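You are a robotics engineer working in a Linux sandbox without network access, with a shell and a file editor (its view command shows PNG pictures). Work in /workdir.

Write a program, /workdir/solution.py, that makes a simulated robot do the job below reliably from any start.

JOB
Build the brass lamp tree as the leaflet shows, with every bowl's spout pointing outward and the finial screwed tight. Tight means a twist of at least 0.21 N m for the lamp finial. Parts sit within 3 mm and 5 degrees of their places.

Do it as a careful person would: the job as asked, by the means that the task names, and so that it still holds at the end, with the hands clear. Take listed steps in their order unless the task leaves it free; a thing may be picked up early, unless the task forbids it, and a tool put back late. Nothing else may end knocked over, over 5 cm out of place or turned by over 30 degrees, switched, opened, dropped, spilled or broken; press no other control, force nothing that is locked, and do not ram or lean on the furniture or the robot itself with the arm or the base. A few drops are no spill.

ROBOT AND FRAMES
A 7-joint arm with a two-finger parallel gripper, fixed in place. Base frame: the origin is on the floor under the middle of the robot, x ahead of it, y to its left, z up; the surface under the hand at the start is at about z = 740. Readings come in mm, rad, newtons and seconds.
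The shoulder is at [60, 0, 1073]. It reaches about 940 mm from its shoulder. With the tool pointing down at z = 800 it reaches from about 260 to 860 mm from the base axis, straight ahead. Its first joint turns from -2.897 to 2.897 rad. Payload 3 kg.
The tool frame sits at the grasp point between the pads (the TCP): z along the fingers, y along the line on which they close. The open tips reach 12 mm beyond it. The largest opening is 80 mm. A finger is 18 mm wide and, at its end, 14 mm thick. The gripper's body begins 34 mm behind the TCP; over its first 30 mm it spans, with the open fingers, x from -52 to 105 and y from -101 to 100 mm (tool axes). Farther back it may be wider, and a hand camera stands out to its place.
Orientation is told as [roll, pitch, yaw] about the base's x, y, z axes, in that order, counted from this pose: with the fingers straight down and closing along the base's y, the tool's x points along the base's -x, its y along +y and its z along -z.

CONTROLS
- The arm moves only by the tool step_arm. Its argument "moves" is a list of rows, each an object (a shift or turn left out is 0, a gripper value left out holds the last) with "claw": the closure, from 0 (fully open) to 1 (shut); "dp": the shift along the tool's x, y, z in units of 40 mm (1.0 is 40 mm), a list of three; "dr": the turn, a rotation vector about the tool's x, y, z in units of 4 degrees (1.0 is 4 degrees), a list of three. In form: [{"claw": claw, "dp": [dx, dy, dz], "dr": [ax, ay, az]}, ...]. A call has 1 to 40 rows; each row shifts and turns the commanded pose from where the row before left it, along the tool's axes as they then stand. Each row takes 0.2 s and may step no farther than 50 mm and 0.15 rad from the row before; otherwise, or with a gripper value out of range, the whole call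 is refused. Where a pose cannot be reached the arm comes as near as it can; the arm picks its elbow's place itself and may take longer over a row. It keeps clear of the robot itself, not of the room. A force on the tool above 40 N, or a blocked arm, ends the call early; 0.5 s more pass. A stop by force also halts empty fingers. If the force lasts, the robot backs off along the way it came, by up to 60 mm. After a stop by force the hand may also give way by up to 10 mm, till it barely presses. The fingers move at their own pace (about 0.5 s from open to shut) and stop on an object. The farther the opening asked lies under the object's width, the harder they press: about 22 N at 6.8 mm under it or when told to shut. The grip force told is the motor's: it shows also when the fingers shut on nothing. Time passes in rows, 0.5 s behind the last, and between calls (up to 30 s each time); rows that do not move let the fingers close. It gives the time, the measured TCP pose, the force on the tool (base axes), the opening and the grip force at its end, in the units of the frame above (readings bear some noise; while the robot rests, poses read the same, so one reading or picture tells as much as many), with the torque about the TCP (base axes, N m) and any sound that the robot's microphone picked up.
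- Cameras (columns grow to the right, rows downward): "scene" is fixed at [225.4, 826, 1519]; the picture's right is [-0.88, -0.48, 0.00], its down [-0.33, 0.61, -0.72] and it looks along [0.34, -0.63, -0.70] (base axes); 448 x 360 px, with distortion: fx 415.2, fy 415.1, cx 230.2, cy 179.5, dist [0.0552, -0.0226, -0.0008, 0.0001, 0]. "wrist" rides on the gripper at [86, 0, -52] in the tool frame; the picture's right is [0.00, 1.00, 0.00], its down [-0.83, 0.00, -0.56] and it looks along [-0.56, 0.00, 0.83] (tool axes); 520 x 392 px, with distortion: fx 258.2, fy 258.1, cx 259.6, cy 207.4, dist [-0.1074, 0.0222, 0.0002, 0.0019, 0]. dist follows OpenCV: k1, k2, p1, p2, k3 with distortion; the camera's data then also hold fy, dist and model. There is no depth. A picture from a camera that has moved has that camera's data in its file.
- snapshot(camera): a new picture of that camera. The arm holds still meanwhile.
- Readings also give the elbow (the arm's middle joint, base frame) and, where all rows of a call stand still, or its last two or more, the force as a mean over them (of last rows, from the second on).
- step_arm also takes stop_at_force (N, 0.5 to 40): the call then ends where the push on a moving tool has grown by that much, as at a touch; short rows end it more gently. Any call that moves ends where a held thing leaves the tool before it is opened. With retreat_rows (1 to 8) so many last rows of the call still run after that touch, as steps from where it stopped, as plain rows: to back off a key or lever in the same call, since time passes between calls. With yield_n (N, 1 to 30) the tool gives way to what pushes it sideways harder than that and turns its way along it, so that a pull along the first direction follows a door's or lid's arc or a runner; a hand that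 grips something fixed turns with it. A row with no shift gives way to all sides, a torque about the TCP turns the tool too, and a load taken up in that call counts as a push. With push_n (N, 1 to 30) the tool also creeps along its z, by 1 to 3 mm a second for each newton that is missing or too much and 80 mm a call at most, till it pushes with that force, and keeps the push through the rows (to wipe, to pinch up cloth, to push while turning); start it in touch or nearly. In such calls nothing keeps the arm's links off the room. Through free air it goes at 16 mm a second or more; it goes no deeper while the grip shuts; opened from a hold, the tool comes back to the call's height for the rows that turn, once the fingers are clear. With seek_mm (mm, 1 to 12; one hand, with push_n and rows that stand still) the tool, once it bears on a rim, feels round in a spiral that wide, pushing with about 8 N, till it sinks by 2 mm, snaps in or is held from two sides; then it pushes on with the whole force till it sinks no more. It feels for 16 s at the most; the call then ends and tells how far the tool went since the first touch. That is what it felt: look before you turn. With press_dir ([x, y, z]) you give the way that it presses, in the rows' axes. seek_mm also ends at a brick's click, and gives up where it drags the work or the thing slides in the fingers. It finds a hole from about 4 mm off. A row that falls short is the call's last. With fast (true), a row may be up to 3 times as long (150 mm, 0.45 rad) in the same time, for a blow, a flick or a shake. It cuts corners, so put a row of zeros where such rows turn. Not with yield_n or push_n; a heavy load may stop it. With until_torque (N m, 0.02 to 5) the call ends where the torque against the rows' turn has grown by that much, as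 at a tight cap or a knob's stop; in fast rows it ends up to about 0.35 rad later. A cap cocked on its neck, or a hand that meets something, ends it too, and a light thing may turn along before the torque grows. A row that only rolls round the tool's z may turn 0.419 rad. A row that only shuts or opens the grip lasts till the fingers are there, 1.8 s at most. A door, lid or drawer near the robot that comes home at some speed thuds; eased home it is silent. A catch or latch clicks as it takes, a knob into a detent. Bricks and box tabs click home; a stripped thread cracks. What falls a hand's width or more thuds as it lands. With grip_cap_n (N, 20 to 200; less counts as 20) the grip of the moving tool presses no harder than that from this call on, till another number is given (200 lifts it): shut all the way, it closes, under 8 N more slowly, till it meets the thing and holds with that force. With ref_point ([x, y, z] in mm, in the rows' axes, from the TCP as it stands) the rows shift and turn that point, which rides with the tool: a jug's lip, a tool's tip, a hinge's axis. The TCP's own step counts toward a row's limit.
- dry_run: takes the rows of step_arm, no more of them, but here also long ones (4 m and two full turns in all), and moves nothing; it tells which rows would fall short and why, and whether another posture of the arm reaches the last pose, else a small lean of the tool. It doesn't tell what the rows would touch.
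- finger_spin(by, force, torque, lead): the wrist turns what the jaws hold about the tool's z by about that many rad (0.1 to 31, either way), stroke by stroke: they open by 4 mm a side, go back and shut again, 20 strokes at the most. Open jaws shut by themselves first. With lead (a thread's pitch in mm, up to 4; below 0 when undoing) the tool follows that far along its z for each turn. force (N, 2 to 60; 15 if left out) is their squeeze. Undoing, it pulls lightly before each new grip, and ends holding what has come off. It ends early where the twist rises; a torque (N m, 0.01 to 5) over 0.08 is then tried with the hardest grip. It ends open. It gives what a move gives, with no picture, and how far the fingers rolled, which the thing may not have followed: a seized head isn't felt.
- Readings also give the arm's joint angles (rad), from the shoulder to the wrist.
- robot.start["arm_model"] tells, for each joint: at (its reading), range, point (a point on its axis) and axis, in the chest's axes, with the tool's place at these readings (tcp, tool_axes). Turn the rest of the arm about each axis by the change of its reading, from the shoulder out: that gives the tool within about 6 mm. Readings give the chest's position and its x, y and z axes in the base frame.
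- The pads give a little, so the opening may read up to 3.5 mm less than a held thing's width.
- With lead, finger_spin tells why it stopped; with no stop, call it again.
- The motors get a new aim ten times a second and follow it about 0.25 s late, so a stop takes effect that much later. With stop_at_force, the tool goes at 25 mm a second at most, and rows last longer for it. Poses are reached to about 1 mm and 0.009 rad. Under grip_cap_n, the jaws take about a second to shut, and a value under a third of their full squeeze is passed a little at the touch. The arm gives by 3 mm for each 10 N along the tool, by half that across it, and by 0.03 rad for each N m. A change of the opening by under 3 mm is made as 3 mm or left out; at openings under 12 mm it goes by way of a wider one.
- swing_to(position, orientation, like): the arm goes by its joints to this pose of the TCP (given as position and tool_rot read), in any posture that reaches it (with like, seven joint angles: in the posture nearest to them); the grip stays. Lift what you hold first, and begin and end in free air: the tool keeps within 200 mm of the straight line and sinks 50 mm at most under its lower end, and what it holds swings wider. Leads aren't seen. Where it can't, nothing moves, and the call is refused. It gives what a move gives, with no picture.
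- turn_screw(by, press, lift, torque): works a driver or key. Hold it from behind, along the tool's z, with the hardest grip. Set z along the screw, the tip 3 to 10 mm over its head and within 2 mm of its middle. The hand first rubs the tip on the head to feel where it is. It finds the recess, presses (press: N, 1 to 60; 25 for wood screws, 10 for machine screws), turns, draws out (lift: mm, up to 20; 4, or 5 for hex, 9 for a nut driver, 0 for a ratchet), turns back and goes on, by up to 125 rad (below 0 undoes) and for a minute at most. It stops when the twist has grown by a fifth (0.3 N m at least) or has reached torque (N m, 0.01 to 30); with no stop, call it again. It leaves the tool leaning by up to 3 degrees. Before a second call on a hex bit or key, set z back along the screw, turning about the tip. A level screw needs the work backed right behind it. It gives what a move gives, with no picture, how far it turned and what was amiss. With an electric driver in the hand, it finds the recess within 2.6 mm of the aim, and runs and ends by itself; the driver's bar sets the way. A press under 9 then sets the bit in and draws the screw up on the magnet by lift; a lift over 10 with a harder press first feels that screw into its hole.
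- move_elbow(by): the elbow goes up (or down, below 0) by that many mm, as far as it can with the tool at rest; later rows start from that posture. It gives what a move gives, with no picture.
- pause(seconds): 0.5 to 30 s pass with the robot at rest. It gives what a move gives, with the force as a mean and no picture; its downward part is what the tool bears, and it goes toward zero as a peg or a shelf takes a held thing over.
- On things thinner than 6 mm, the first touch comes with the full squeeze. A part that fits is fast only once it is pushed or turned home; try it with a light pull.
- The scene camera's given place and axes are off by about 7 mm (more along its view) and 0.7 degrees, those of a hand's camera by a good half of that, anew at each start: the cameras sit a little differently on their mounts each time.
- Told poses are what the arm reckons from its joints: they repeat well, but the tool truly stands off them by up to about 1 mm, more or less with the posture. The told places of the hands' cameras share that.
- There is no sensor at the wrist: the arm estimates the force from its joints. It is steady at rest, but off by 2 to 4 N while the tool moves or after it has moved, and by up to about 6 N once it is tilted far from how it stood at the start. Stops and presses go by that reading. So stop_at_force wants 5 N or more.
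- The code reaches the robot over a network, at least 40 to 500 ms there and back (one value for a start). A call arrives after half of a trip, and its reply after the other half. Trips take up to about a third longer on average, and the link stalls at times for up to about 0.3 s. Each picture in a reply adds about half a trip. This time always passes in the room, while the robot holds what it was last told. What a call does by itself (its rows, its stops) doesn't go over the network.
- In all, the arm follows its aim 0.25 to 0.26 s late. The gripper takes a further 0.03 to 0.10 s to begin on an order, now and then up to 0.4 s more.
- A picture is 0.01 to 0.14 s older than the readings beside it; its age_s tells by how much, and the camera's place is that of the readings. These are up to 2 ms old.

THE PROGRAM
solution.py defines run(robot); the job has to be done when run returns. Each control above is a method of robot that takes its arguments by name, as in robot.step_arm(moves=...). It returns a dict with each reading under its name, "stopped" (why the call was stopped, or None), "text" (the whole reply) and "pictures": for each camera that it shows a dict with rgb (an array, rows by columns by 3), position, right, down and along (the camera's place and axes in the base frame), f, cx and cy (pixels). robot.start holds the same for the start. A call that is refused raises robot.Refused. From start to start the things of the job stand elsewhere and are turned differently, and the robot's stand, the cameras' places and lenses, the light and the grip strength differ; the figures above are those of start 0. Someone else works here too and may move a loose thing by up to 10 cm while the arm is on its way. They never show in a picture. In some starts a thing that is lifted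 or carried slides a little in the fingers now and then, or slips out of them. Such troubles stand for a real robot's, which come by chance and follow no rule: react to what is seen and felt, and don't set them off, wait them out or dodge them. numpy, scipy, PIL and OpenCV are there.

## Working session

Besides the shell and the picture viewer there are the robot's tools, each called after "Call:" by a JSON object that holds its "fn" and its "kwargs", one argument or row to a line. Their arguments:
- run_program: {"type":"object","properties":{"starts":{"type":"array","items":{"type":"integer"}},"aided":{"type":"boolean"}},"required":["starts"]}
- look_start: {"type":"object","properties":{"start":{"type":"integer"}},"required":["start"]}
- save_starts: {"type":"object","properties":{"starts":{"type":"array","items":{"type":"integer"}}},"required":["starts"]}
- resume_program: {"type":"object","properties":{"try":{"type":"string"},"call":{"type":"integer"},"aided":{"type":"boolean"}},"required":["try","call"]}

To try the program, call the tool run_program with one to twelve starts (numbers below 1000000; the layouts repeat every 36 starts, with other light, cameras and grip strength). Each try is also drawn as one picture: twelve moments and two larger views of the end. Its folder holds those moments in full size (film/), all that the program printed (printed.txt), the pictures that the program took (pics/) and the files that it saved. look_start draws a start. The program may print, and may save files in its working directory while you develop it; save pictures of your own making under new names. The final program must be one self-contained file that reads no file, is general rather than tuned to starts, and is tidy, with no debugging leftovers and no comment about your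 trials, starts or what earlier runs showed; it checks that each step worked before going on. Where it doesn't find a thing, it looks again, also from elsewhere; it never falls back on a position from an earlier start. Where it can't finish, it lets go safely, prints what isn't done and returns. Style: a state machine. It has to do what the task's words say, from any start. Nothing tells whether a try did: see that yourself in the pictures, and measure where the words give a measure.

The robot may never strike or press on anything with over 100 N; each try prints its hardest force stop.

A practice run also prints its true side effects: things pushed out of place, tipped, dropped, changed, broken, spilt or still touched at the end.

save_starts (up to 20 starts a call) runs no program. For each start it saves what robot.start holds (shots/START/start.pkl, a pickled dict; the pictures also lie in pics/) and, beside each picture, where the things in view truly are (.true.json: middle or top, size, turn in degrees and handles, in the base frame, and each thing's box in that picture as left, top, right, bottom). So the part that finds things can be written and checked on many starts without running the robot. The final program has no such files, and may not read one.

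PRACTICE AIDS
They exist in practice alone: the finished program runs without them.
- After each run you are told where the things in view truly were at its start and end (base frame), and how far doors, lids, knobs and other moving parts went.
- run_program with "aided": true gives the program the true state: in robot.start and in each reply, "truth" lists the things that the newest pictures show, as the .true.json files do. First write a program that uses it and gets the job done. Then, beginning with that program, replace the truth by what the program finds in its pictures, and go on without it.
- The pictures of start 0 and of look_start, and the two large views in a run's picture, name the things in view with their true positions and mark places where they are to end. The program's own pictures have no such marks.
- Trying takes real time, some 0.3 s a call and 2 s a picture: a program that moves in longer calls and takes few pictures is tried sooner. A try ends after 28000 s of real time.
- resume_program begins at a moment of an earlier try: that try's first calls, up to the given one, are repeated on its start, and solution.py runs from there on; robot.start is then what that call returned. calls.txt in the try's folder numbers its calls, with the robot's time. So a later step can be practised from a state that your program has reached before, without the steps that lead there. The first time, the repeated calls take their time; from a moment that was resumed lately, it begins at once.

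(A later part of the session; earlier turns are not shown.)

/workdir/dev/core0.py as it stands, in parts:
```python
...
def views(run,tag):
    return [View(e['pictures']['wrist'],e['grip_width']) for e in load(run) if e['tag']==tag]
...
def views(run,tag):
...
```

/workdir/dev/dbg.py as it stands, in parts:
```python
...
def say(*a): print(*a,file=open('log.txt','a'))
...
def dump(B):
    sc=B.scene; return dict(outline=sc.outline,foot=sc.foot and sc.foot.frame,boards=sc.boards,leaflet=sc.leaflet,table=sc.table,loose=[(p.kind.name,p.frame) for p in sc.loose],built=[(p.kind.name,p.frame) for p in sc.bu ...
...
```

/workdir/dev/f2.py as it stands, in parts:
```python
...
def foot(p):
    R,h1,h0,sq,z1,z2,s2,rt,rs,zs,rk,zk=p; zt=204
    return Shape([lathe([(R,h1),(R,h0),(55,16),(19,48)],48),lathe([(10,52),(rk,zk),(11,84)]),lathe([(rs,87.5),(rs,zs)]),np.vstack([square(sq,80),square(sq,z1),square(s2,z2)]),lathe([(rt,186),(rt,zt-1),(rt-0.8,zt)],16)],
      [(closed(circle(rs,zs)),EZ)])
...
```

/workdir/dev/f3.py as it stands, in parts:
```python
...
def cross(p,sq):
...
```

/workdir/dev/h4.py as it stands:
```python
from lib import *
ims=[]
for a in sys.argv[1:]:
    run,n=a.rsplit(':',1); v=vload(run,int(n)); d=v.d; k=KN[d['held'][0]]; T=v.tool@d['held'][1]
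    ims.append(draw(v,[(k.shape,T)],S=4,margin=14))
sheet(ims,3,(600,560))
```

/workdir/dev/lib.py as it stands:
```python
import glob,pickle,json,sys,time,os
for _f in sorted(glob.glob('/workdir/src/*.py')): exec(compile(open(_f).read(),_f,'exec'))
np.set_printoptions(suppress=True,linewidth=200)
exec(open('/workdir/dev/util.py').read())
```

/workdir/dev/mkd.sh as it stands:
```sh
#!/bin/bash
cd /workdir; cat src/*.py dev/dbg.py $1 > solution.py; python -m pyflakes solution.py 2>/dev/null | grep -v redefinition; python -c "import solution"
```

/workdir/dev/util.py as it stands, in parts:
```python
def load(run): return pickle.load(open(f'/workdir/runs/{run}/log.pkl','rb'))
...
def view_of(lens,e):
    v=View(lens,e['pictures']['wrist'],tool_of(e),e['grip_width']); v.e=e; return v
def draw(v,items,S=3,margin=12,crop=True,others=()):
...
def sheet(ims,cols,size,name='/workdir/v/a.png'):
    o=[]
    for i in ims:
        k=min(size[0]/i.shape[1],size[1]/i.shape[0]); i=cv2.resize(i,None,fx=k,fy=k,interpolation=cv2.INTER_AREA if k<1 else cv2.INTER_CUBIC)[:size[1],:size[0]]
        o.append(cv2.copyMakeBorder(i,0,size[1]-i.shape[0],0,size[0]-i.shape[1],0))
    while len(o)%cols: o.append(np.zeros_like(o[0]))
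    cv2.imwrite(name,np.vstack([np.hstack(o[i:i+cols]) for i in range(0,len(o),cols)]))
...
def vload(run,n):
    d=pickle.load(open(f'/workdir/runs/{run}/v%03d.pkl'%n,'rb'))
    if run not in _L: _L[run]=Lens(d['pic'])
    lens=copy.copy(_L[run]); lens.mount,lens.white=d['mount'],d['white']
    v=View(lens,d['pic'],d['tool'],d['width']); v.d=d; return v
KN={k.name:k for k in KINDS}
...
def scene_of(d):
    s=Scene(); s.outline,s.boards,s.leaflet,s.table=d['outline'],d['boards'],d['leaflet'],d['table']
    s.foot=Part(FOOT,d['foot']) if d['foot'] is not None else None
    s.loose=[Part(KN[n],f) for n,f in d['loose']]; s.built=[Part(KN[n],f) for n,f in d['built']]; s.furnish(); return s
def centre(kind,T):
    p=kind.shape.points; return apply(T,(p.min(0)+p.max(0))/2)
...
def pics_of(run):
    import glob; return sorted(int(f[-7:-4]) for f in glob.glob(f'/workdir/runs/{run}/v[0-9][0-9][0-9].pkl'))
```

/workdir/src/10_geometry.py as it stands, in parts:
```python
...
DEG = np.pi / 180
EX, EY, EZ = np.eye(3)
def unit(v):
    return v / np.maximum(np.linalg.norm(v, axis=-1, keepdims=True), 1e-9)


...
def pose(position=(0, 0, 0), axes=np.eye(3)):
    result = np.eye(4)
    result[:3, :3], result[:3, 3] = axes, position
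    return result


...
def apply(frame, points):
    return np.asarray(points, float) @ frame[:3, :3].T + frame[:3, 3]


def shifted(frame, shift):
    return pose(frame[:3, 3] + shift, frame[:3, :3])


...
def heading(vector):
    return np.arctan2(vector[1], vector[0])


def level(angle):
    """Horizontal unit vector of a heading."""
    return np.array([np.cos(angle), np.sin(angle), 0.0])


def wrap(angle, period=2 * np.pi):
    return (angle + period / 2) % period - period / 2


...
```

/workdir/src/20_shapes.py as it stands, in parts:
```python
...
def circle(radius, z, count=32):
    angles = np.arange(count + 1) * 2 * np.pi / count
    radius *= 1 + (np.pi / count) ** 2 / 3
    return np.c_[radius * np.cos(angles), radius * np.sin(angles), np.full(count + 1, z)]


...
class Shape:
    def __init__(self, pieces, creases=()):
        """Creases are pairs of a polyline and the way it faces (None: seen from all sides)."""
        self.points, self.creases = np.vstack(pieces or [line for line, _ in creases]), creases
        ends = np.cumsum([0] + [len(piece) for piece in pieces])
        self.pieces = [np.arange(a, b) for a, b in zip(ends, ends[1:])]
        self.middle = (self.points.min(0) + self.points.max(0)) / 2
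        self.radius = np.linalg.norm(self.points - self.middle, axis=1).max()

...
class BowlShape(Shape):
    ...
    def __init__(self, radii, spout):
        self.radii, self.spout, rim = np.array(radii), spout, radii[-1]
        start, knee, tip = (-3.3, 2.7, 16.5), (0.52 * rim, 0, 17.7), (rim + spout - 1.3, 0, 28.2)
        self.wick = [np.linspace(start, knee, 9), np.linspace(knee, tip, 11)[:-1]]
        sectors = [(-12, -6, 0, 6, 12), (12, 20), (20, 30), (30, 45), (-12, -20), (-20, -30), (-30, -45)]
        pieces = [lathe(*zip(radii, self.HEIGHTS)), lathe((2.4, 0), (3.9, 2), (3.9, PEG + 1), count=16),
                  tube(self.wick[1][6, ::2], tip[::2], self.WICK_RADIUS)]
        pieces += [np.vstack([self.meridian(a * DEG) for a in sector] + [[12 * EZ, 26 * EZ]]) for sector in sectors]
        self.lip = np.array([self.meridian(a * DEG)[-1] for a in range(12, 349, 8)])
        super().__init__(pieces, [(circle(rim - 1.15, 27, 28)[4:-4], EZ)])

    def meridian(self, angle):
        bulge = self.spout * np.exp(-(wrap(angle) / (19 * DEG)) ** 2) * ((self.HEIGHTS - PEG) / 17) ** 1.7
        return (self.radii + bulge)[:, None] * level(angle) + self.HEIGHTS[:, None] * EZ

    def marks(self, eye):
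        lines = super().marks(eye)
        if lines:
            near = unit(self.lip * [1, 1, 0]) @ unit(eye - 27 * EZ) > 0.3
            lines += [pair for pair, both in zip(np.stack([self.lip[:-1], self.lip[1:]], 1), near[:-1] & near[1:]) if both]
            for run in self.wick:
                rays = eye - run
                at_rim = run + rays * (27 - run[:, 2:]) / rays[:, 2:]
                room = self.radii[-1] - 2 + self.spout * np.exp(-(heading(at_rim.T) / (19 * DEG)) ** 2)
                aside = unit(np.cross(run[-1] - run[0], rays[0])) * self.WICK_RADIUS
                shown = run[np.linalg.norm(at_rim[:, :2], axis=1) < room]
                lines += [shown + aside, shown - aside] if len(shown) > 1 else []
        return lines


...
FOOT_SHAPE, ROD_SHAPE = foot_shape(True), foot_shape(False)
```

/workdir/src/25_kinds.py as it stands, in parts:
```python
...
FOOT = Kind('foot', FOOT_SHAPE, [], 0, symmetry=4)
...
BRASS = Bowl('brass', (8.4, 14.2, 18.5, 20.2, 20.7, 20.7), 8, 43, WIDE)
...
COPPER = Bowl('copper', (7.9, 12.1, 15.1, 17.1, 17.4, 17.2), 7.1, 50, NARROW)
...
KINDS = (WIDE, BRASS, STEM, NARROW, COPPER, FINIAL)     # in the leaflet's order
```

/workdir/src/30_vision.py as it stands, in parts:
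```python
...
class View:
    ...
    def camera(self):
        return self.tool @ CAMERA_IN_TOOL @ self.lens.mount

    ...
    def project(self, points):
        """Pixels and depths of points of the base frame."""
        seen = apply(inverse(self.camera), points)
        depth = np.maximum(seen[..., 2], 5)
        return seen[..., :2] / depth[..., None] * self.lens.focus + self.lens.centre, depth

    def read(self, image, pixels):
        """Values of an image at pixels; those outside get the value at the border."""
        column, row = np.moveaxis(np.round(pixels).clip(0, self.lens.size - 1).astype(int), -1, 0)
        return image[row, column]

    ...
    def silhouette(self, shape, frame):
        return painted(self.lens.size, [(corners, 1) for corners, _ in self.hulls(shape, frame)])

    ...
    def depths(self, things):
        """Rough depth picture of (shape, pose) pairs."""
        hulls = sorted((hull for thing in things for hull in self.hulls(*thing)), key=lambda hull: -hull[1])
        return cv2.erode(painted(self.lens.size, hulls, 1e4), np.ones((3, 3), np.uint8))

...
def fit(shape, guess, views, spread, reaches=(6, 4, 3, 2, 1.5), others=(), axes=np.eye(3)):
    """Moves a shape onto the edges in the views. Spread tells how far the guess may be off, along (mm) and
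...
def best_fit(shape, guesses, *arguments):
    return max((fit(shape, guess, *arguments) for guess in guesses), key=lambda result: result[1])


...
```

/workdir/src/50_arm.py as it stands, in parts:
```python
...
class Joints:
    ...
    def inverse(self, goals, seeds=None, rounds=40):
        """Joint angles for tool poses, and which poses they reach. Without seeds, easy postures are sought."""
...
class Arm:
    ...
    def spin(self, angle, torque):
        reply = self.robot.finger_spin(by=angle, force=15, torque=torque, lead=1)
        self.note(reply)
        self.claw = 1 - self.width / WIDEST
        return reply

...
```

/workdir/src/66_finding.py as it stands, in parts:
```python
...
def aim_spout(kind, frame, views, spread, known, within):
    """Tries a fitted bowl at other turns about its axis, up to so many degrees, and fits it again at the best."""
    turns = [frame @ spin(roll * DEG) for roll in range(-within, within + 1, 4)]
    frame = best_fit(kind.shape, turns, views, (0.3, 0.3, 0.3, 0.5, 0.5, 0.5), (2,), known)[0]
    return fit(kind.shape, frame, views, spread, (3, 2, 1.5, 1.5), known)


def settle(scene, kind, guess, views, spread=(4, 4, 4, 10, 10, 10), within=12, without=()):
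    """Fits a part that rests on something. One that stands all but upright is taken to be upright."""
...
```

View /workdir/v/a.png

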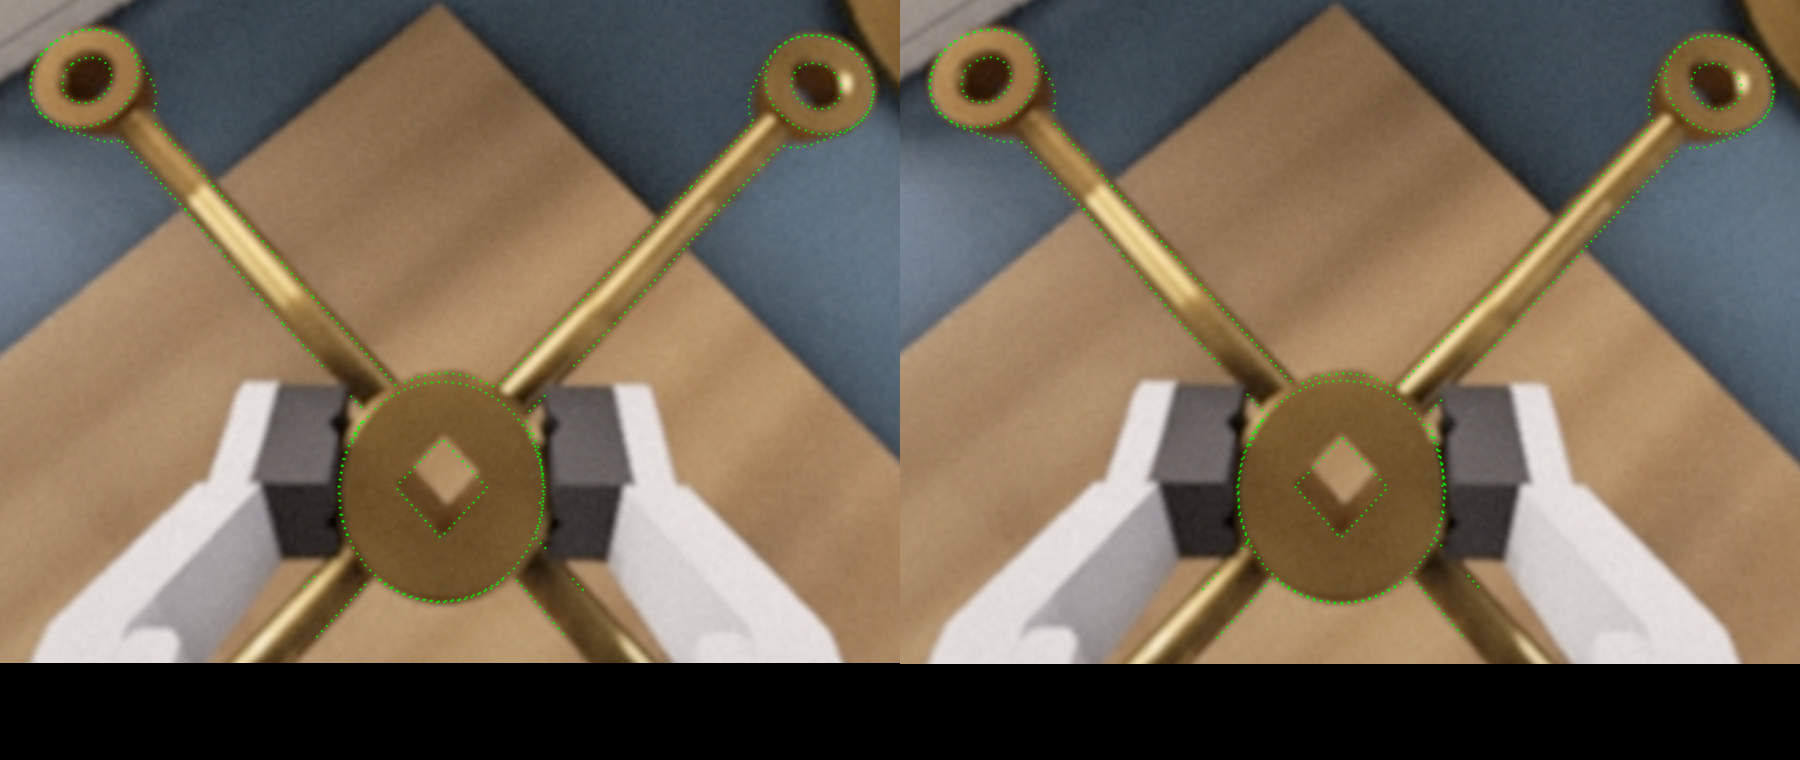

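```bash
cd /workdir && cat src/75_planner.py; sed -n '/^def sightings/,/^def rough_poses/p' src/66_finding.py
```

```text
# --------------------------------------------------------------------------
# Choosing a grasp that works both where a part lies and where it is to go.
# --------------------------------------------------------------------------
MOST_LEAN = 72 * DEG


class Move(typing.NamedTuple):
    cost: float
    part: Part
    hold: Grasp
    places: list


def way_out(tools):
    """The direction nearest to straight up that runs along the pads."""
    across = tools[..., :3, 1]
    return unit(EZ - across * across[..., 2:])


def suited(holds, places):
    """The holds with which the hand comes from above at one of the places."""
    upward = np.array([place.frame[2, :3] for place in places])
    return [hold for hold in holds if (upward @ hold.tool[:3, 2]).min() < -np.cos(MOST_LEAN)]


class Planner:
    DETOUR = 4.0    # the cost of setting a part down to take it anew

    def __init__(self, pilot):
        self.pilot, self.scene = pilot, pilot.scene

    def access(self, part, frames, holds, built, rise=APPROACH, wanted=True):
        """What it costs to bring the hand to a part and away again: a table by its frames and the holds."""
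        frames = np.asarray(frames)
        tools = frames[:, None] @ np.array([hold.tool for hold in holds])
        widths = np.broadcast_to([hold.width for hold in holds], tools.shape[:2])
        usable = wanted & (-tools[..., 2, 2] > np.cos(MOST_LEAN)) & (np.abs(tools[..., 2, 1]) < np.sin(25 * DEG))
        cost = np.where(usable, 1 + tools[..., 2, 2] + 6 * tools[..., 2, 1] ** 2, np.inf)
        obstacles, lamp = self.scene.obstacles([part], built), self.scene.lamp([other for other in built if other is not part])
        for width in np.unique(widths[usable]):
            boxes, rows = hand_boxes(width + FINGER_ROOM), np.nonzero(usable & (widths == width))
            paths = sweep(tools[rows], way_out(tools[rows]) * rise)
            extra = crowding(obstacles, paths, boxes)
            alive = np.isfinite(extra)
            if alive.any():
                extra[alive] += 0.3 * crowding([part.kind.alone], np.linalg.inv(frames)[rows[0][alive], None] @ paths[alive, :4], boxes)
                extra[alive] += 0.3 * crowding(lamp, sweep(paths[alive, -1], 200 * EZ, 30), boxes)
            cost[rows] += extra
        rows = np.nonzero(np.isfinite(cost))
        if len(rows[0]):
            cost[rows] += self.pilot.postures(tools[rows], obstacles, way_out(tools[rows]) * rise)[1]
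        return cost

    def placing(self, part, places, holds, built):
        """The same for places. Where the rod is in the hand's way, a part is let go early and slides down the rest.
        Gives the costs, and how far it slides."""
        entry, own = places[0].entry, np.array([[place.cost] for place in places])
        cost = np.full((len(places), len(holds)), np.inf)
        slides = np.zeros(cost.shape)
        for slide in [0, *np.arange(6, entry - 35, 6)]:
            frames = [shifted(place.frame, slide * EZ) for place in places]
            higher = self.access(part, frames, holds, built, max(APPROACH, entry - slide + 10), np.isinf(cost)) + own + slide / 8
            slides[higher < cost] = slide
            cost = np.minimum(cost, higher)
            if cost.min() < 1 + slide / 8:
                break
        return cost, slides

    def targets(self, kind, built):
        """A kind's seats. A bowl may also go into its ring askew, to be turned there."""
        seats = self.scene.seats(kind, built)
        askew = [seat._replace(frame=seat.frame @ spin(angle * DEG), cost=2.5) for seat in seats for angle in (-45, 45)]
        return seats + askew if isinstance(kind, Bowl) else seats

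    def takeable(self, part, holds, built, places=None, most=40):
        """The best holds on a part, with their costs. Those that can't suit the places are left out."""
        holds = suited(holds, places) if places else holds
        cost = self.access(part, [part.frame], holds, built)[0] + [hold.cost for hold in holds] if holds else np.zeros(0)
        best = [k for k in np.argsort(cost) if np.isfinite(cost[k])]
        best = best[:most // 2] + best[most // 2::len(best) // most * 2 + 1]
        return [holds[k] for k in best], cost[best]

    def any_holds(self, part):
        """The best holds with which a part can be lifted at all, with their costs."""
        holds, cost = self.takeable(part, part.kind.holds, self.scene.built, most=12)
        if holds and cost[0] < 3 or isinstance(part.kind, Cross):
            return holds, cost
        return self.takeable(part, holds + part.kind.pinches(part.frame), self.scene.built, most=12)

    def direct(self, part, places, built, holds=None):
        """The best move of a part to one of the places, or None."""
        holds, taking = self.takeable(part, holds or part.kind.holds, built, places)
        if holds:
            cost = taking + self.placing(part, places, holds, built)[0].min(0)
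            if np.isfinite(cost.min()):
                return Move(cost.min(), part, holds[cost.argmin()], places)
        return None

    def table_places(self, part, spot, frame):
        """Ways to set a part down on a spot: upright, or much as it lies at 'frame'."""
        kind = part.kind
        lying, roll = min(kind.tilts, key=lambda rest: abs(rest - tilt(frame))), -heading(-frame[2, :2])
        return [Place(kind.resting(spot, side, rest, roll if rest else 0)) for rest in {0, lying} for side in np.arange(0, 360, 20) * DEG]

    def aside(self, part, later):
        """The best move to a free spot from where the part can be mounted once the parts 'later' are on the lamp."""
        if part.upturned:
            return self.flip(part)
        holds, taking = self.any_holds(part)
        targets, moves = self.targets(part.kind, later), []
        for spot in self.scene.free_spots(part, self.pilot.joints.shoulder) if holds else []:
            places = self.table_places(part, spot, part.frame)
            there = taking + self.placing(part, places, holds, self.scene.built)[0]
            onward = self.onward(part, places, np.isfinite(there.min(1)), targets, later)
            cost = self.DETOUR + there + onward[:, None]
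            if np.isfinite(cost.min()):
                moves.append(Move(cost.min(), part, holds[cost.min(0).argmin()],
                                  [place._replace(cost=extra) for place, extra in zip(places, onward)]))
            if moves and (len(moves) == 3 or moves[-1].cost < self.DETOUR + 5):
                break
        return min(moves, key=lambda move: move.cost, default=None)

    def onward(self, part, places, wanted, targets, later):
        """For each place on the table, what it will cost to mount the part from there."""
        cost = np.full(len(places), np.inf)
        for lying in {round(tilt(place.frame), 2) for place, ok in zip(places, wanted) if ok}:
            rows = [k for k, place in enumerate(places) if wanted[k] and round(tilt(place.frame), 2) == lying]
            up = places[rows[0]].frame[2, :3]
            holds = [hold for hold in suited(suited(part.kind.holds, targets), [places[rows[0]]]) if abs(up @ hold.tool[:3, 1]) < 0.1]
            holds = sorted(holds, key=lambda hold: hold.cost + up @ hold.tool[:3, 2])[:60]
            taking = self.access(part, [places[k].frame for k in rows], holds, later) + [hold.cost for hold in holds]
            best = [k for k in np.argsort(taking.min(0))[:24] if np.isfinite(taking[:, k].min())]
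            if best:
                cost[rows] = (taking[:, best] + self.placing(part, targets, [holds[k] for k in best], later)[0].min(0)).min(1)
        return cost

    def flip(self, part):
        """A move that stands an upturned bowl on its edge, from where it rolls onto its side."""
        for spot in self.scene.free_spots(part, self.pilot.joints.shoulder):
            places = [Place(part.kind.resting(spot + 2 * EZ, side * DEG, lying * DEG, roll * DEG),
                            cost=(lying - 85) / 10 + ((roll - 180) / 70) ** 2)
                      for side in range(0, 360, 30) for lying in (85, 92, 99) for roll in range(75, 286, 15)]
            move = self.direct(part, places, self.scene.built, part.kind.peg_holds)
            if move:
                return move._replace(cost=move.cost + 2 * self.DETOUR)
        return None

    def turning(self, part):
        """A move that turns a bowl in its ring until the spout points outward, or None."""
        seat = self.scene.seat_of(part)
        holds, taking = self.takeable(part, part.kind.holds, self.scene.built)
        if holds:
            frames = [between(part.frame, seat.frame, share) for share in (0.33, 0.67, 1)]
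            cost = taking + self.access(part, frames, holds, self.scene.built).max(0)
            if np.isfinite(cost.min()):
                return Move(cost.min(), part, holds[cost.argmin()], [seat])
        return None

    def making_room(self, part):
        """A move that takes a neighbour out of the way of a part, or None."""
        near = [other for other in self.scene.loose if other is not part and np.linalg.norm(other.middle - part.middle) < 200]
        for other in sorted(near, key=lambda other: np.linalg.norm(other.middle - part.middle))[:3]:
            self.scene.loose.remove(other)
            helps = self.flip(part) if part.upturned else self.any_holds(part)[0]
            self.scene.loose.append(other)
            move = helps and self.aside(other, self.scene.lamp_before(other.kind))
            if move:
                return move
        return None

    def next_move(self, part):
        """The best move that brings a part onto the lamp or nearer to that, or None."""
        move = None if part.upturned else self.direct(part, self.targets(part.kind, self.scene.built), self.scene.built)
        if move and move.cost < self.DETOUR + 4:
            return move
        moves = filter(None, [move, self.aside(part, self.scene.built)])
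        return min(moves, key=lambda move: move.cost, default=None) or self.making_room(part)

    def clearing(self, part):
        """A move that takes a part away from where the growing lamp would hem it in, or None if there is no need."""
        if np.linalg.norm((part.middle - self.scene.foot.middle)[:2]) > 260:
            return None
        later = self.scene.lamp_before(part.kind)
        stay = None if part.upturned else self.direct(part, self.targets(part.kind, later), later)
        if stay and stay.cost < self.DETOUR + 3:
            return None
        move = self.aside(part, later)
        if stay:
            return move if move and move.cost < stay.cost + 1 else None
        return move or self.making_room(part)


def sightings(scene, views, kinds, searched=()):
    """Spots with metal that no known thing accounts for, each with the kinds of part that it may be."""
    chart = Chart(views, scene.table + 18, scene.drawn())
    open_area = chart.area(scene.outline)
    open_area = cv2.erode(open_area, np.ones((11, 11)))
    for spot in searched:
        open_area *= 1 - chart.area(spot + circle(25, 0))
    crosses = [kind for kind in kinds if isinstance(kind, Cross)]
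    for kind in crosses:
        pattern = [(kind.shape.points[piece], 1) for piece in kind.shape.pieces]
        score, frame = chart.match(chart.tints['brass'] * open_area, pattern, np.arange(0, 90, 5) * DEG)
        if score > 0.3 and all(np.linalg.norm(frame[:3, 3] - spot) > 25 for spot in searched):
            return [(frame[:3, 3], crosses + [kind for kind in kinds if kind.metal == 'brass' and kind not in crosses])]
    found = []
    for metal in ('brass', 'copper'):
        image = chart.tints[metal] * open_area
        suspects = [kind for kind in kinds if kind.metal == metal and kind not in crosses]
        while suspects and len(found) < 24:
            score, frame = chart.match(image, [(circle(20, 0), 0.3), (circle(13, 0), 1)])
            if score < 0.25:
                break
            image *= 1 - chart.area(apply(frame, circle(32, 0)))
            found.append((frame[:3, 3], suspects))
    return found


def evidence(view, metal, known):
    """Above 0 where a view shows this metal, below 0 where it shows something else, 0 where it can't tell."""
    others = sum(view.tints[name] for name in TINTS if name not in (metal, 'grey'))
    return (view.tints[metal] - others) * view.free(known, 1)


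def gain(views, images, shape, frame):
    """The evidence within a shape's silhouettes, in square mm."""
    return sum((image * view.silhouette(shape, frame)).sum() * (view.project(apply(frame, shape.middle))[1] / view.lens.focus) ** 2
               for view, image in zip(views, images))


def is_there(scene, views, part):
    """Whether the views show a part's metal where it is thought to be; true too where they can't tell."""
    shown = area = 0
    for view in views:
        inside = view.silhouette(*part.drawn) * view.free(scene.drawn([part]), 1)
        shown, area = shown + (inside * view.tints[part.kind.metal]).sum(), area + inside.sum()
    return area < 150 or shown > 0.3 * area


def rough_poses(scene, kind, views, images, spot, reach=24.0):
```

```bash
cd /workdir/dev && python h4.py 015_start0:102 015_start4:107 015_start3:58 015_start4:47 015_start3:159 015_start3:116; dev=1; W=140 ./lg 015 3 1040 1090 | grep -v "^ *stopped"; W=140 ./lg 015 3 1192 1290 | grep -v "^ *stopped"
```

```text
1055 c591 examine v126-128 cpu5 -
1055 c603 examine v cpu0 -
1086 c603 survey v129-135 cpu1 
1086 c625 examine v cpu0 -
 STOP step_arm call 783 stopped in row 2: the force on the tool changed by as much as was asked; the commanded pose now lies on the ro [
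 heard : thud
END clock 1417.3 real 1971 pics 171 calls 785
1192 c659 survey v147-157 cpu2 
1192 c694 examine v cpu1 -
1192 c694 choose v cpu1 copper bowl [515.3 -393.1 745.4 y-160.8 t0.0@-45] cost 0.7 L0/0 w36 own 0.3 to lamp
 settle v158 copper bowl d[ 0.4 0.4 -0. ] r[-0. -0. 9.] s0.58
 feel v159 d[ 0.9 -0.5 -0.9] r[ 0.4 -0.9 2.6] s0.64
1219 c694 pick v158-159 cpu1 w 33.4
1224 c708 carry v cpu0 [534.5 -61.2 908.3 y-117.2 t0.9@142] L1/0 slide 0 cost 0.0
 feel v160 d[ 1.7 -0. -0.9] r[-0.1 2.5 4.9] s0.61
1226 c710 aim v160-160 cpu0 [534.5 -61.2 908.3 y-117.2 t0.9@142]
1228 c712 carry v cpu0 [534.5 -61.2 908.3 y-117.2 t0.9@142] L-1/0 slide 0 cost 0.0
 feel v161 d[-0. 0. -0.] r[-0. -0. 0.] s0.51
 base d[-0.1 0. 0. ] r[ 0.4 0.6 -0.3] s0.66
1230 c713 aim v161-161 cpu0 [534.1 -61.0 908.3 y-117.5 t0.2@134]
1237 c715 lower v cpu0 short 0.3 F [-2.1 -2.4 1.2]
1241 c719 release v cpu0 
 settle v162 copper bowl d[ 0.5 0.9 -0.8] r[ 0.2 0.2 -0.1] s0.57
1241 c721 check v162-162 cpu0 spout 0.1
1241 c722 choose v cpu2 copper bowl [385.1 -139.7 739.9 y99.5 t0.0@131] cost 0.6 L-9/0 w36 own 0.1 to lamp
 settle v163 copper bowl d[-0.4 0.4 -0.4] r[0. 0. 0.] s0.69
 feel v164 d[ 0. -1. -0.6] r[ 0.5 -0.7 0. ] s0.67
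1264 c722 pick v163-164 cpu1 w 32.8
1273 c735 carry v cpu0 [614.5 -35.0 908.5 y-27.5 t0.4@151] L-10/0 slide 0 cost 0.0
 feel v165 d[ 2. -0.2 -1.1] r[ 0.4 1. -0.3] s0.77
 base d[0.2 0. 0.3] r[0.4 0.7 0.4] s0.57
1274 c738 aim v165-165 cpu0 [615.0 -34.6 907.9 y-27.1 t0.5@-29]
 STOP step_arm call 742 stopped in row 2: the force on the tool changed by as much as was asked; the commanded pose now lies on the ro [
1279 c740 lower v cpu0 short 23.9 F [-0.4 1.5 4.9]
 feel v166 d[ 0. -0. 0.] r[ 0. 0. -0.] s0.74
 base d[ 0.3 -0.1 0.3] r[0.3 0.7 2. ] s0.58
1281 c743 aim v166-166 cpu0 [615.7 -33.3 908.0 y-25.5 t0.3@-22]
 STOP step_arm call 783 stopped in row 2: the force on the tool changed by as much as was asked; the commanded pose now lies on the ro [
 heard : thud
END clock 1417.3 real 1971 pics 171 calls 785
```

View /workdir/v/a.png

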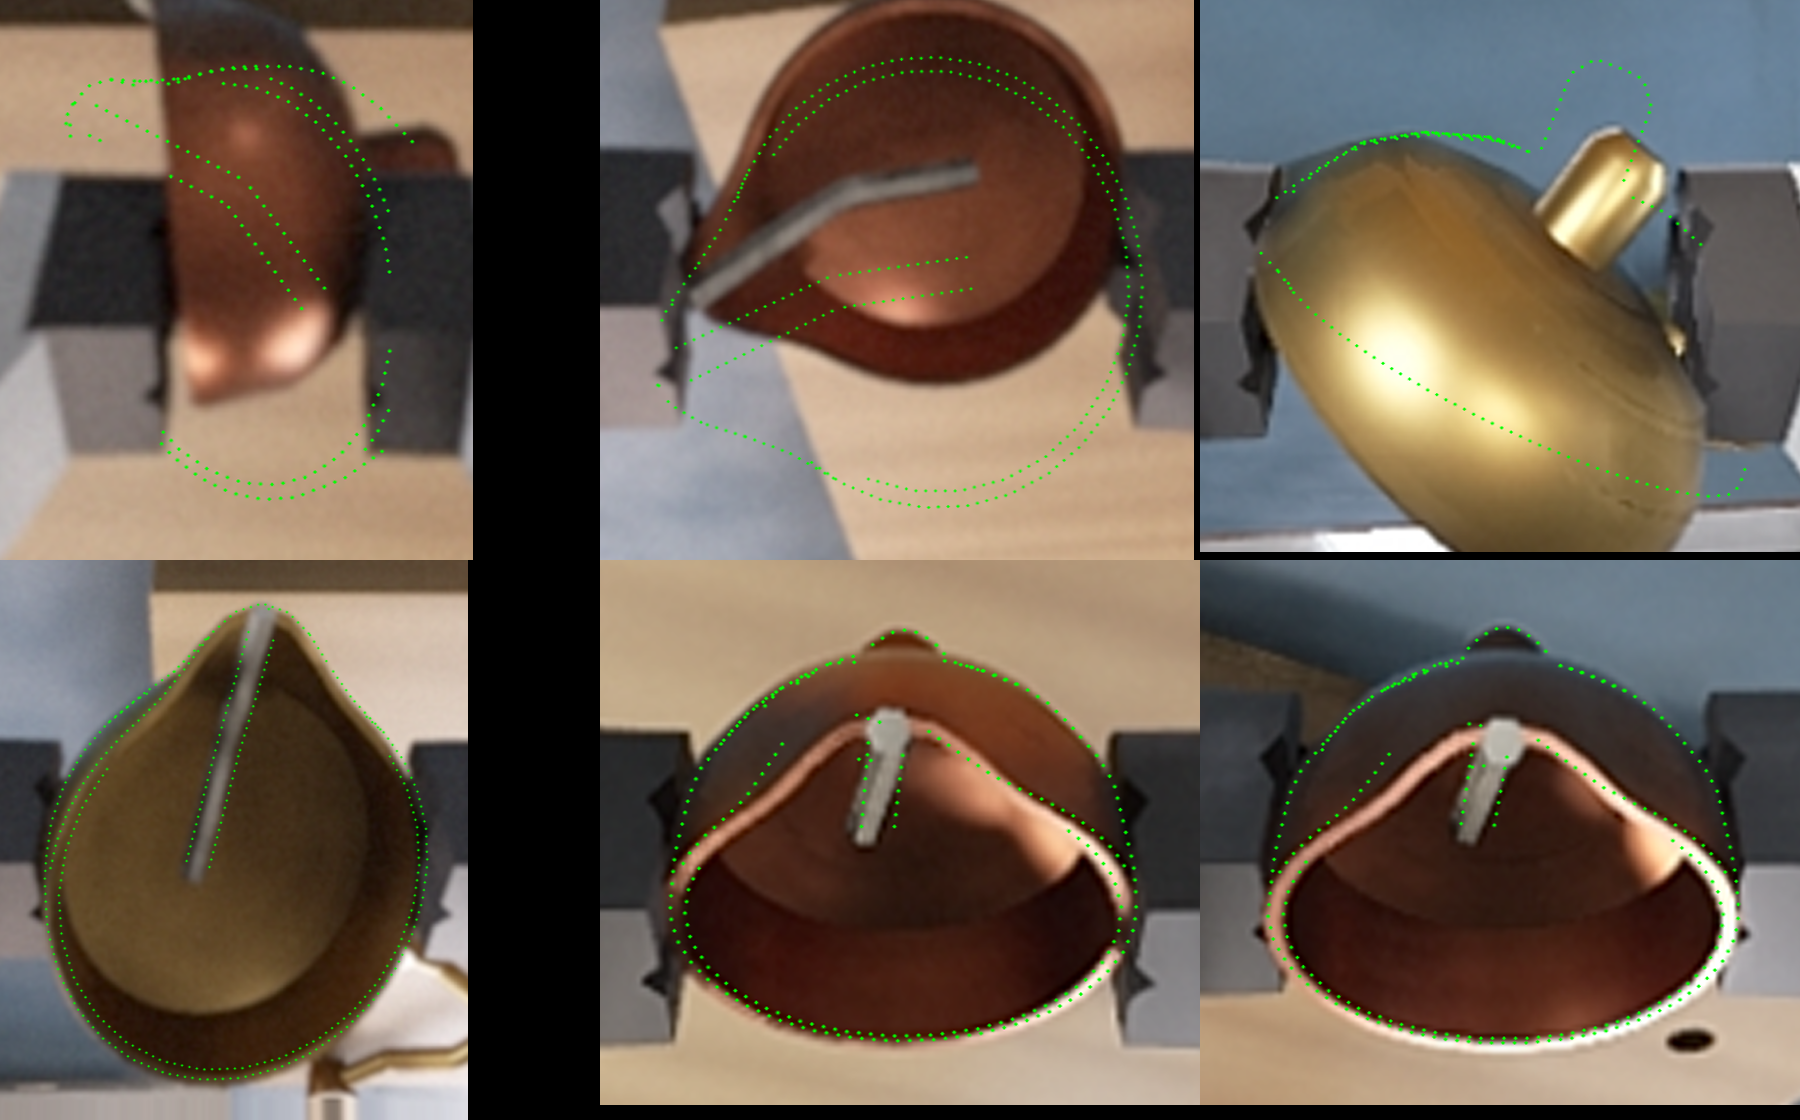

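```bash
cd /workdir/dev && cat > h7.py <<'E'
from lib import *
# collect upright bowls near the camera: (view, kind, true frame, known things)
cases=[]
for run in sys.argv[1:]:
  for n in pics_of(run):
    d=pickle.load(open(f'/workdir/runs/{run}/v%03d.pkl'%n,'rb'))
    if d['state'] in('calibrate','survey','sight_foot'): continue
    v=None
    for t in d['truth']:
        if 'bowl' not in t['name'] or 'board' in t['name'] or t.get('tilt',0)>2: continue
        k=BRASS if 'brass' in t['name'] else COPPER
        T=spin((t['yaw']-90)*DEG); T=shifted(T,np.array(t['centre'])-centre(k,T)+[0,0,.7])
        v=v or vload(run,n); u,z=v.project(centre(k,T))
        if z>270 or np.linalg.norm(u-v.lens.centre)>170: continue
        sc=scene_of(d['scene']); known=[p.drawn for p in [sc.foot]+sc.built+sc.loose if np.linalg.norm(p.middle-centre(k,T))>15]
        held=bool(d['held'] and np.linalg.norm((v.tool@d['held'][1])[:3,3]-T[:3,3])<10)
        if d['held'] and not held: continue
        sil=v.silhouette(k.shape,T)>0; hid=(v.depths(known)<z-10)|(~v.usable if not held else False)
        if hid[sil].mean()>0.15: continue
        T2,s=fit(k.shape,T,[v],(1.2,1.2,.5,.5,.5,.1),(5,4,3,2,1.5),known)
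        if s>0.3: cases.append((run,n,k.name,T2,[(sh is FOOT_SHAPE and 'foot' or [q.name for q in KINDS if q.shape is sh][0],f) for sh,f in known],d['state'],held,z))
pickle.dump(cases,open('bowls.pkl','wb')); print(len(cases),collections.Counter((c[5],c[6]) for c in cases))
E
OMP_NUM_THREADS=1 python h7.py 015_start0 015_start3 015_start4
cat > h8.py <<'E'
from lib import *
KN['foot']=FOOT
C=pickle.load(open('bowls.pkl','rb')); rng=np.random.default_rng(0)
def evaluate(f,step=1,show=4):
    E=[]
    for run,n,k,T,known,st,held,z in C[::step]:
        v=vload(run,n); k=KN[k]; known=[(KN[a].shape,b) for a,b in known]
        G=shifted(T@spin(rng.uniform(-8,8)*DEG),rng.normal(0,.5,3)*[1,1,.5])
        T2,s=f(k,G,[v],known); e=wrap(heading(T2[:3,0])-heading(T[:3,0]))/DEG
        eye=apply(inverse(T),v.camera[:3,3]); E.append((e,k is COPPER,held,np.arcsin(unit(eye-27*EZ)[2])/DEG,heading(eye)/DEG,z,s,int(run.split('start')[1]),n))
    E=np.array(E,float)
    for name,m in (('held',E[:,2]>0),('low',(E[:,2]==0)&(E[:,3]<55)),('high',(E[:,2]==0)&(E[:,3]>=55))):
        for c in 0,1:
            e=E[m&(E[:,1]==c),0]; print(name,('brass','copper')[c],'n%d mean %.1f sd %.1f >2.5: %d >4: %d  s %.2f'%(len(e),e.mean(),e.std(),(abs(e)>2.5).sum(),(abs(e)>4).sum(),E[m&(E[:,1]==c),6].mean()))
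    print(E[np.argsort(-abs(E[:,0]))[:show]].round(1)); return E
if __name__=='__main__':
    evaluate(lambda k,G,vs,known:aim_spout(k,fit(k.shape,G,vs,(1,1,.5,.5,.5,4),(6,5,4,3,2,1.5),known)[0],vs,(1,1,.5,.5,.5,4),known,12))
E
time OMP_NUM_THREADS=1 python h8.py
```

```text
391 Counter({('check', False): 93, ('examine', False): 92, ('inspect', False): 81, ('pick', False): 50, ('aim', True): 40, ('pick', True): 19, ('turn_bowl', True): 12, ('screw', False): 4})
held brass n38 mean 0.9 sd 3.2 >2.5: 15 >4: 12  s 0.51
held copper n33 mean -0.1 sd 3.8 >2.5: 4 >4: 4  s 0.57
low brass n117 mean -0.4 sd 2.0 >2.5: 7 >4: 7  s 0.60
low copper n75 mean -0.4 sd 2.0 >2.5: 9 >4: 6  s 0.61
high brass n82 mean -0.4 sd 0.9 >2.5: 0 >4: 0  s 0.61
high copper n46 mean 0.1 sd 0.7 >2.5: 0 >4: 0  s 0.60
[[-14.4   1.    1.   27.9   5.   88.7   0.5   4.  123. ]
 [ 12.3   1.    1.   30.7  -1.9  99.2   0.5   3.  159. ]
 [-11.5   0.    0.   23.1   6.5 231.2   0.7   4.   44. ]
 [ 10.5   0.    0.   32.4 -33.4 215.9   0.7   3.   15. ]]
real	0m53.069s
user	0m53.758s
sys	0m0.932s
```

```bash
cd /workdir && python - <<'E'
s=open('src/20_shapes.py').read()
a=s.index("        self.lip = np.array("); b=s.index("    def meridian")
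s=s[:a]+'''        self.lip = np.array([self.meridian(a * DEG)[-1] for a in range(9, 352, 6)])
        inner_lip = self.lip + 1.2 * np.cross(EZ, unit(np.gradient(self.lip, axis=0))) + 0.2 * EZ
        along = unit(np.subtract(tip, knee))
        wick_end = apply(pose(tip, np.c_[np.cross(EY, along), EY, along]), circle(self.WICK_RADIUS, 0, 8))
        super().__init__(pieces, [(inner_lip, EZ), (wick_end, along)])

'''+s[b:]
s=s.replace("        if lines:\n            near","        if unit(eye - 27 * EZ)[2] > 0.15:\n            near")
open('src/20_shapes.py','w').write(s)
E
cd dev; cat > h9.py <<'E'
from h8 import *
def aim2(kind, frame, views, spread, known, within,step):
    turns = [frame @ spin(roll * DEG) for roll in np.arange(-within, within + 1, step)]
    frame = best_fit(kind.shape, turns, views, (0.3, 0.3, 0.3, 0.5, 0.5, 0.5), (2,), known)[0]
    return fit(kind.shape, frame, views, spread, (2, 1.5, 1.5), known)
evaluate(lambda k,G,vs,known:aim2(k,fit(k.shape,G,vs,(1,1,.5,.5,.5,4),(6,5,4,3,2,1.5),known)[0],vs,(1,1,.5,.5,.5,4),known,16,2),show=8)
E
time OMP_NUM_THREADS=1 python h9.py
cat > h10.py <<'E'
from lib import *
C=pickle.load(open('bowls.pkl','rb')); ims=[]
for a in sys.argv[1:]:
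    s,n=a.split(':')
    for run,m,k,T,known,st,held,z in C:
        if run.endswith('start'+s) and m==int(n): ims.append(draw(vload(run,m),[(KN[k].shape,T)],S=5,margin=8)); break
sheet(ims,3,(600,500))
E
python h10.py 4:123 3:159 0:57
```

```text
held brass n38 mean 0.2 sd 1.7 >2.5: 4 >4: 3  s 0.51
held copper n33 mean -0.3 sd 0.9 >2.5: 0 >4: 0  s 0.57
low brass n117 mean -0.3 sd 1.3 >2.5: 5 >4: 5  s 0.59
low copper n75 mean -0.3 sd 1.3 >2.5: 5 >4: 3  s 0.60
high brass n82 mean -0.4 sd 0.8 >2.5: 0 >4: 0  s 0.59
high copper n46 mean -0.0 sd 0.9 >2.5: 0 >4: 0  s 0.56
[[  5.9   0.    0.   32.4 -33.4 215.9   0.6   3.   15. ]
 [  5.5   0.    0.   12.5  72.7 198.    0.7   4.  149. ]
 [  5.4   0.    1.   29.3  12.7  90.6   0.4   4.   81. ]
 [  5.1   0.    1.   28.6  10.2  96.9   0.5   3.   96. ]
 [ -4.9   0.    0.   24.   32.2 224.1   0.7   3.   87. ]
 [ -4.9   1.    0.   16.  -47.3 255.2   0.6   0.  116. ]
 [ -4.8   1.    0.   44.   93.9 115.    0.7   3.   24. ]
 [  4.6   0.    1.   28.6  23.5  88.5   0.4   4.   87. ]]
real	1m25.917s
user	1m26.689s
sys	0m0.486s
```

View /workdir/v/a.png

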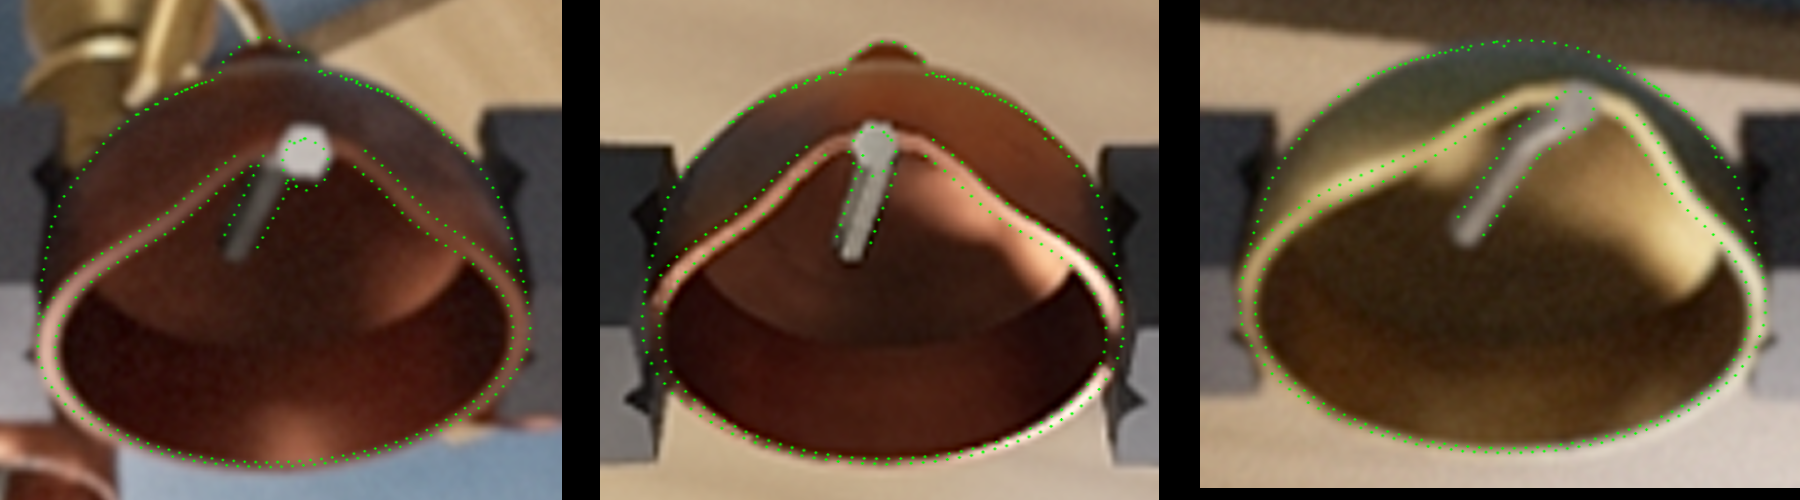

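```bash
cd /workdir && python - <<'E'
s=open('src/66_finding.py').read()
s=s.replace("""    turns = [frame @ spin(roll * DEG) for roll in range(-within, within + 1, 4)]""","""    turns = [frame @ spin(roll * DEG) for roll in range(-within, within + 1, 2 if within < 45 else 3)]""")
s=s.replace("return fit(kind.shape, frame, views, spread, (3, 2, 1.5, 1.5), known)\n\n\ndef settle","return fit(kind.shape, frame, views, spread, (2, 1.5, 1.5), known)\n\n\ndef settle")
s=s.replace("def sightings(",'''def rod_turn(view, foot):
    """By how much the square rod is turned against a pose of the foot, from where its nearest corner shows
    between the two beside it; and how sharp that corner is."""
    eye, reach = apply(inverse(foot), view.camera[:3, 3]), 4 * np.sqrt(2)
    across = np.arange(-8, 8, 0.04)
    grid = np.arange(100, 175)[:, None, None] * EZ + across[:, None] * level(heading(eye) + np.pi / 2)
    strip = cv2.remap(view.colour, view.project(apply(foot, grid))[0].astype(np.float32), None, cv2.INTER_CUBIC)
    slope = np.linalg.norm(np.gradient(cv2.GaussianBlur(strip, (0, 0), 4), across, axis=1), axis=2).mean(0)
    left, corner, right = (np.argmax(slope * inside) for inside in (across < -4, np.abs(across) < 2, across > 4))
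    aside = (across[corner] - (across[left] + across[right]) / 2) * (1 - reach / np.linalg.norm(eye[:2]))
    return wrap(heading(eye) + np.arcsin(aside / reach) - np.pi / 4, np.pi / 2), slope[corner]


def sightings(''')
open('src/66_finding.py','w').write(s)
E
cat > dev/y1.py <<'E'
def DEV_STOP(B,name):
    if name!='sight_foot': return False
    sc=B.scene; foot=sc.foot.frame; views=[]; G.state='corner'
    for _ in range(4):
        views.append(B.pilot.view_of(apply(foot,145*EZ),(135,155,180),(33,40,47),views,[sc.foot],heading(foot[:3,0])+np.arange(45,360,90)*DEG))
    ty=[t['yaw'] for t in G.truth if 'foot' in t['name']][0]; y=heading(foot[:3,0])/DEG
    say('ROD rough %.1f'%wrap(y-ty,90),[('%.1f/%.0f'%(wrap(y+rod_turn(v,foot)[0]/DEG-ty,90),rod_turn(v,foot)[1])) for v in views]); return True
E
dev/mkd.sh dev/y1.py
```

```text
(no output)
```

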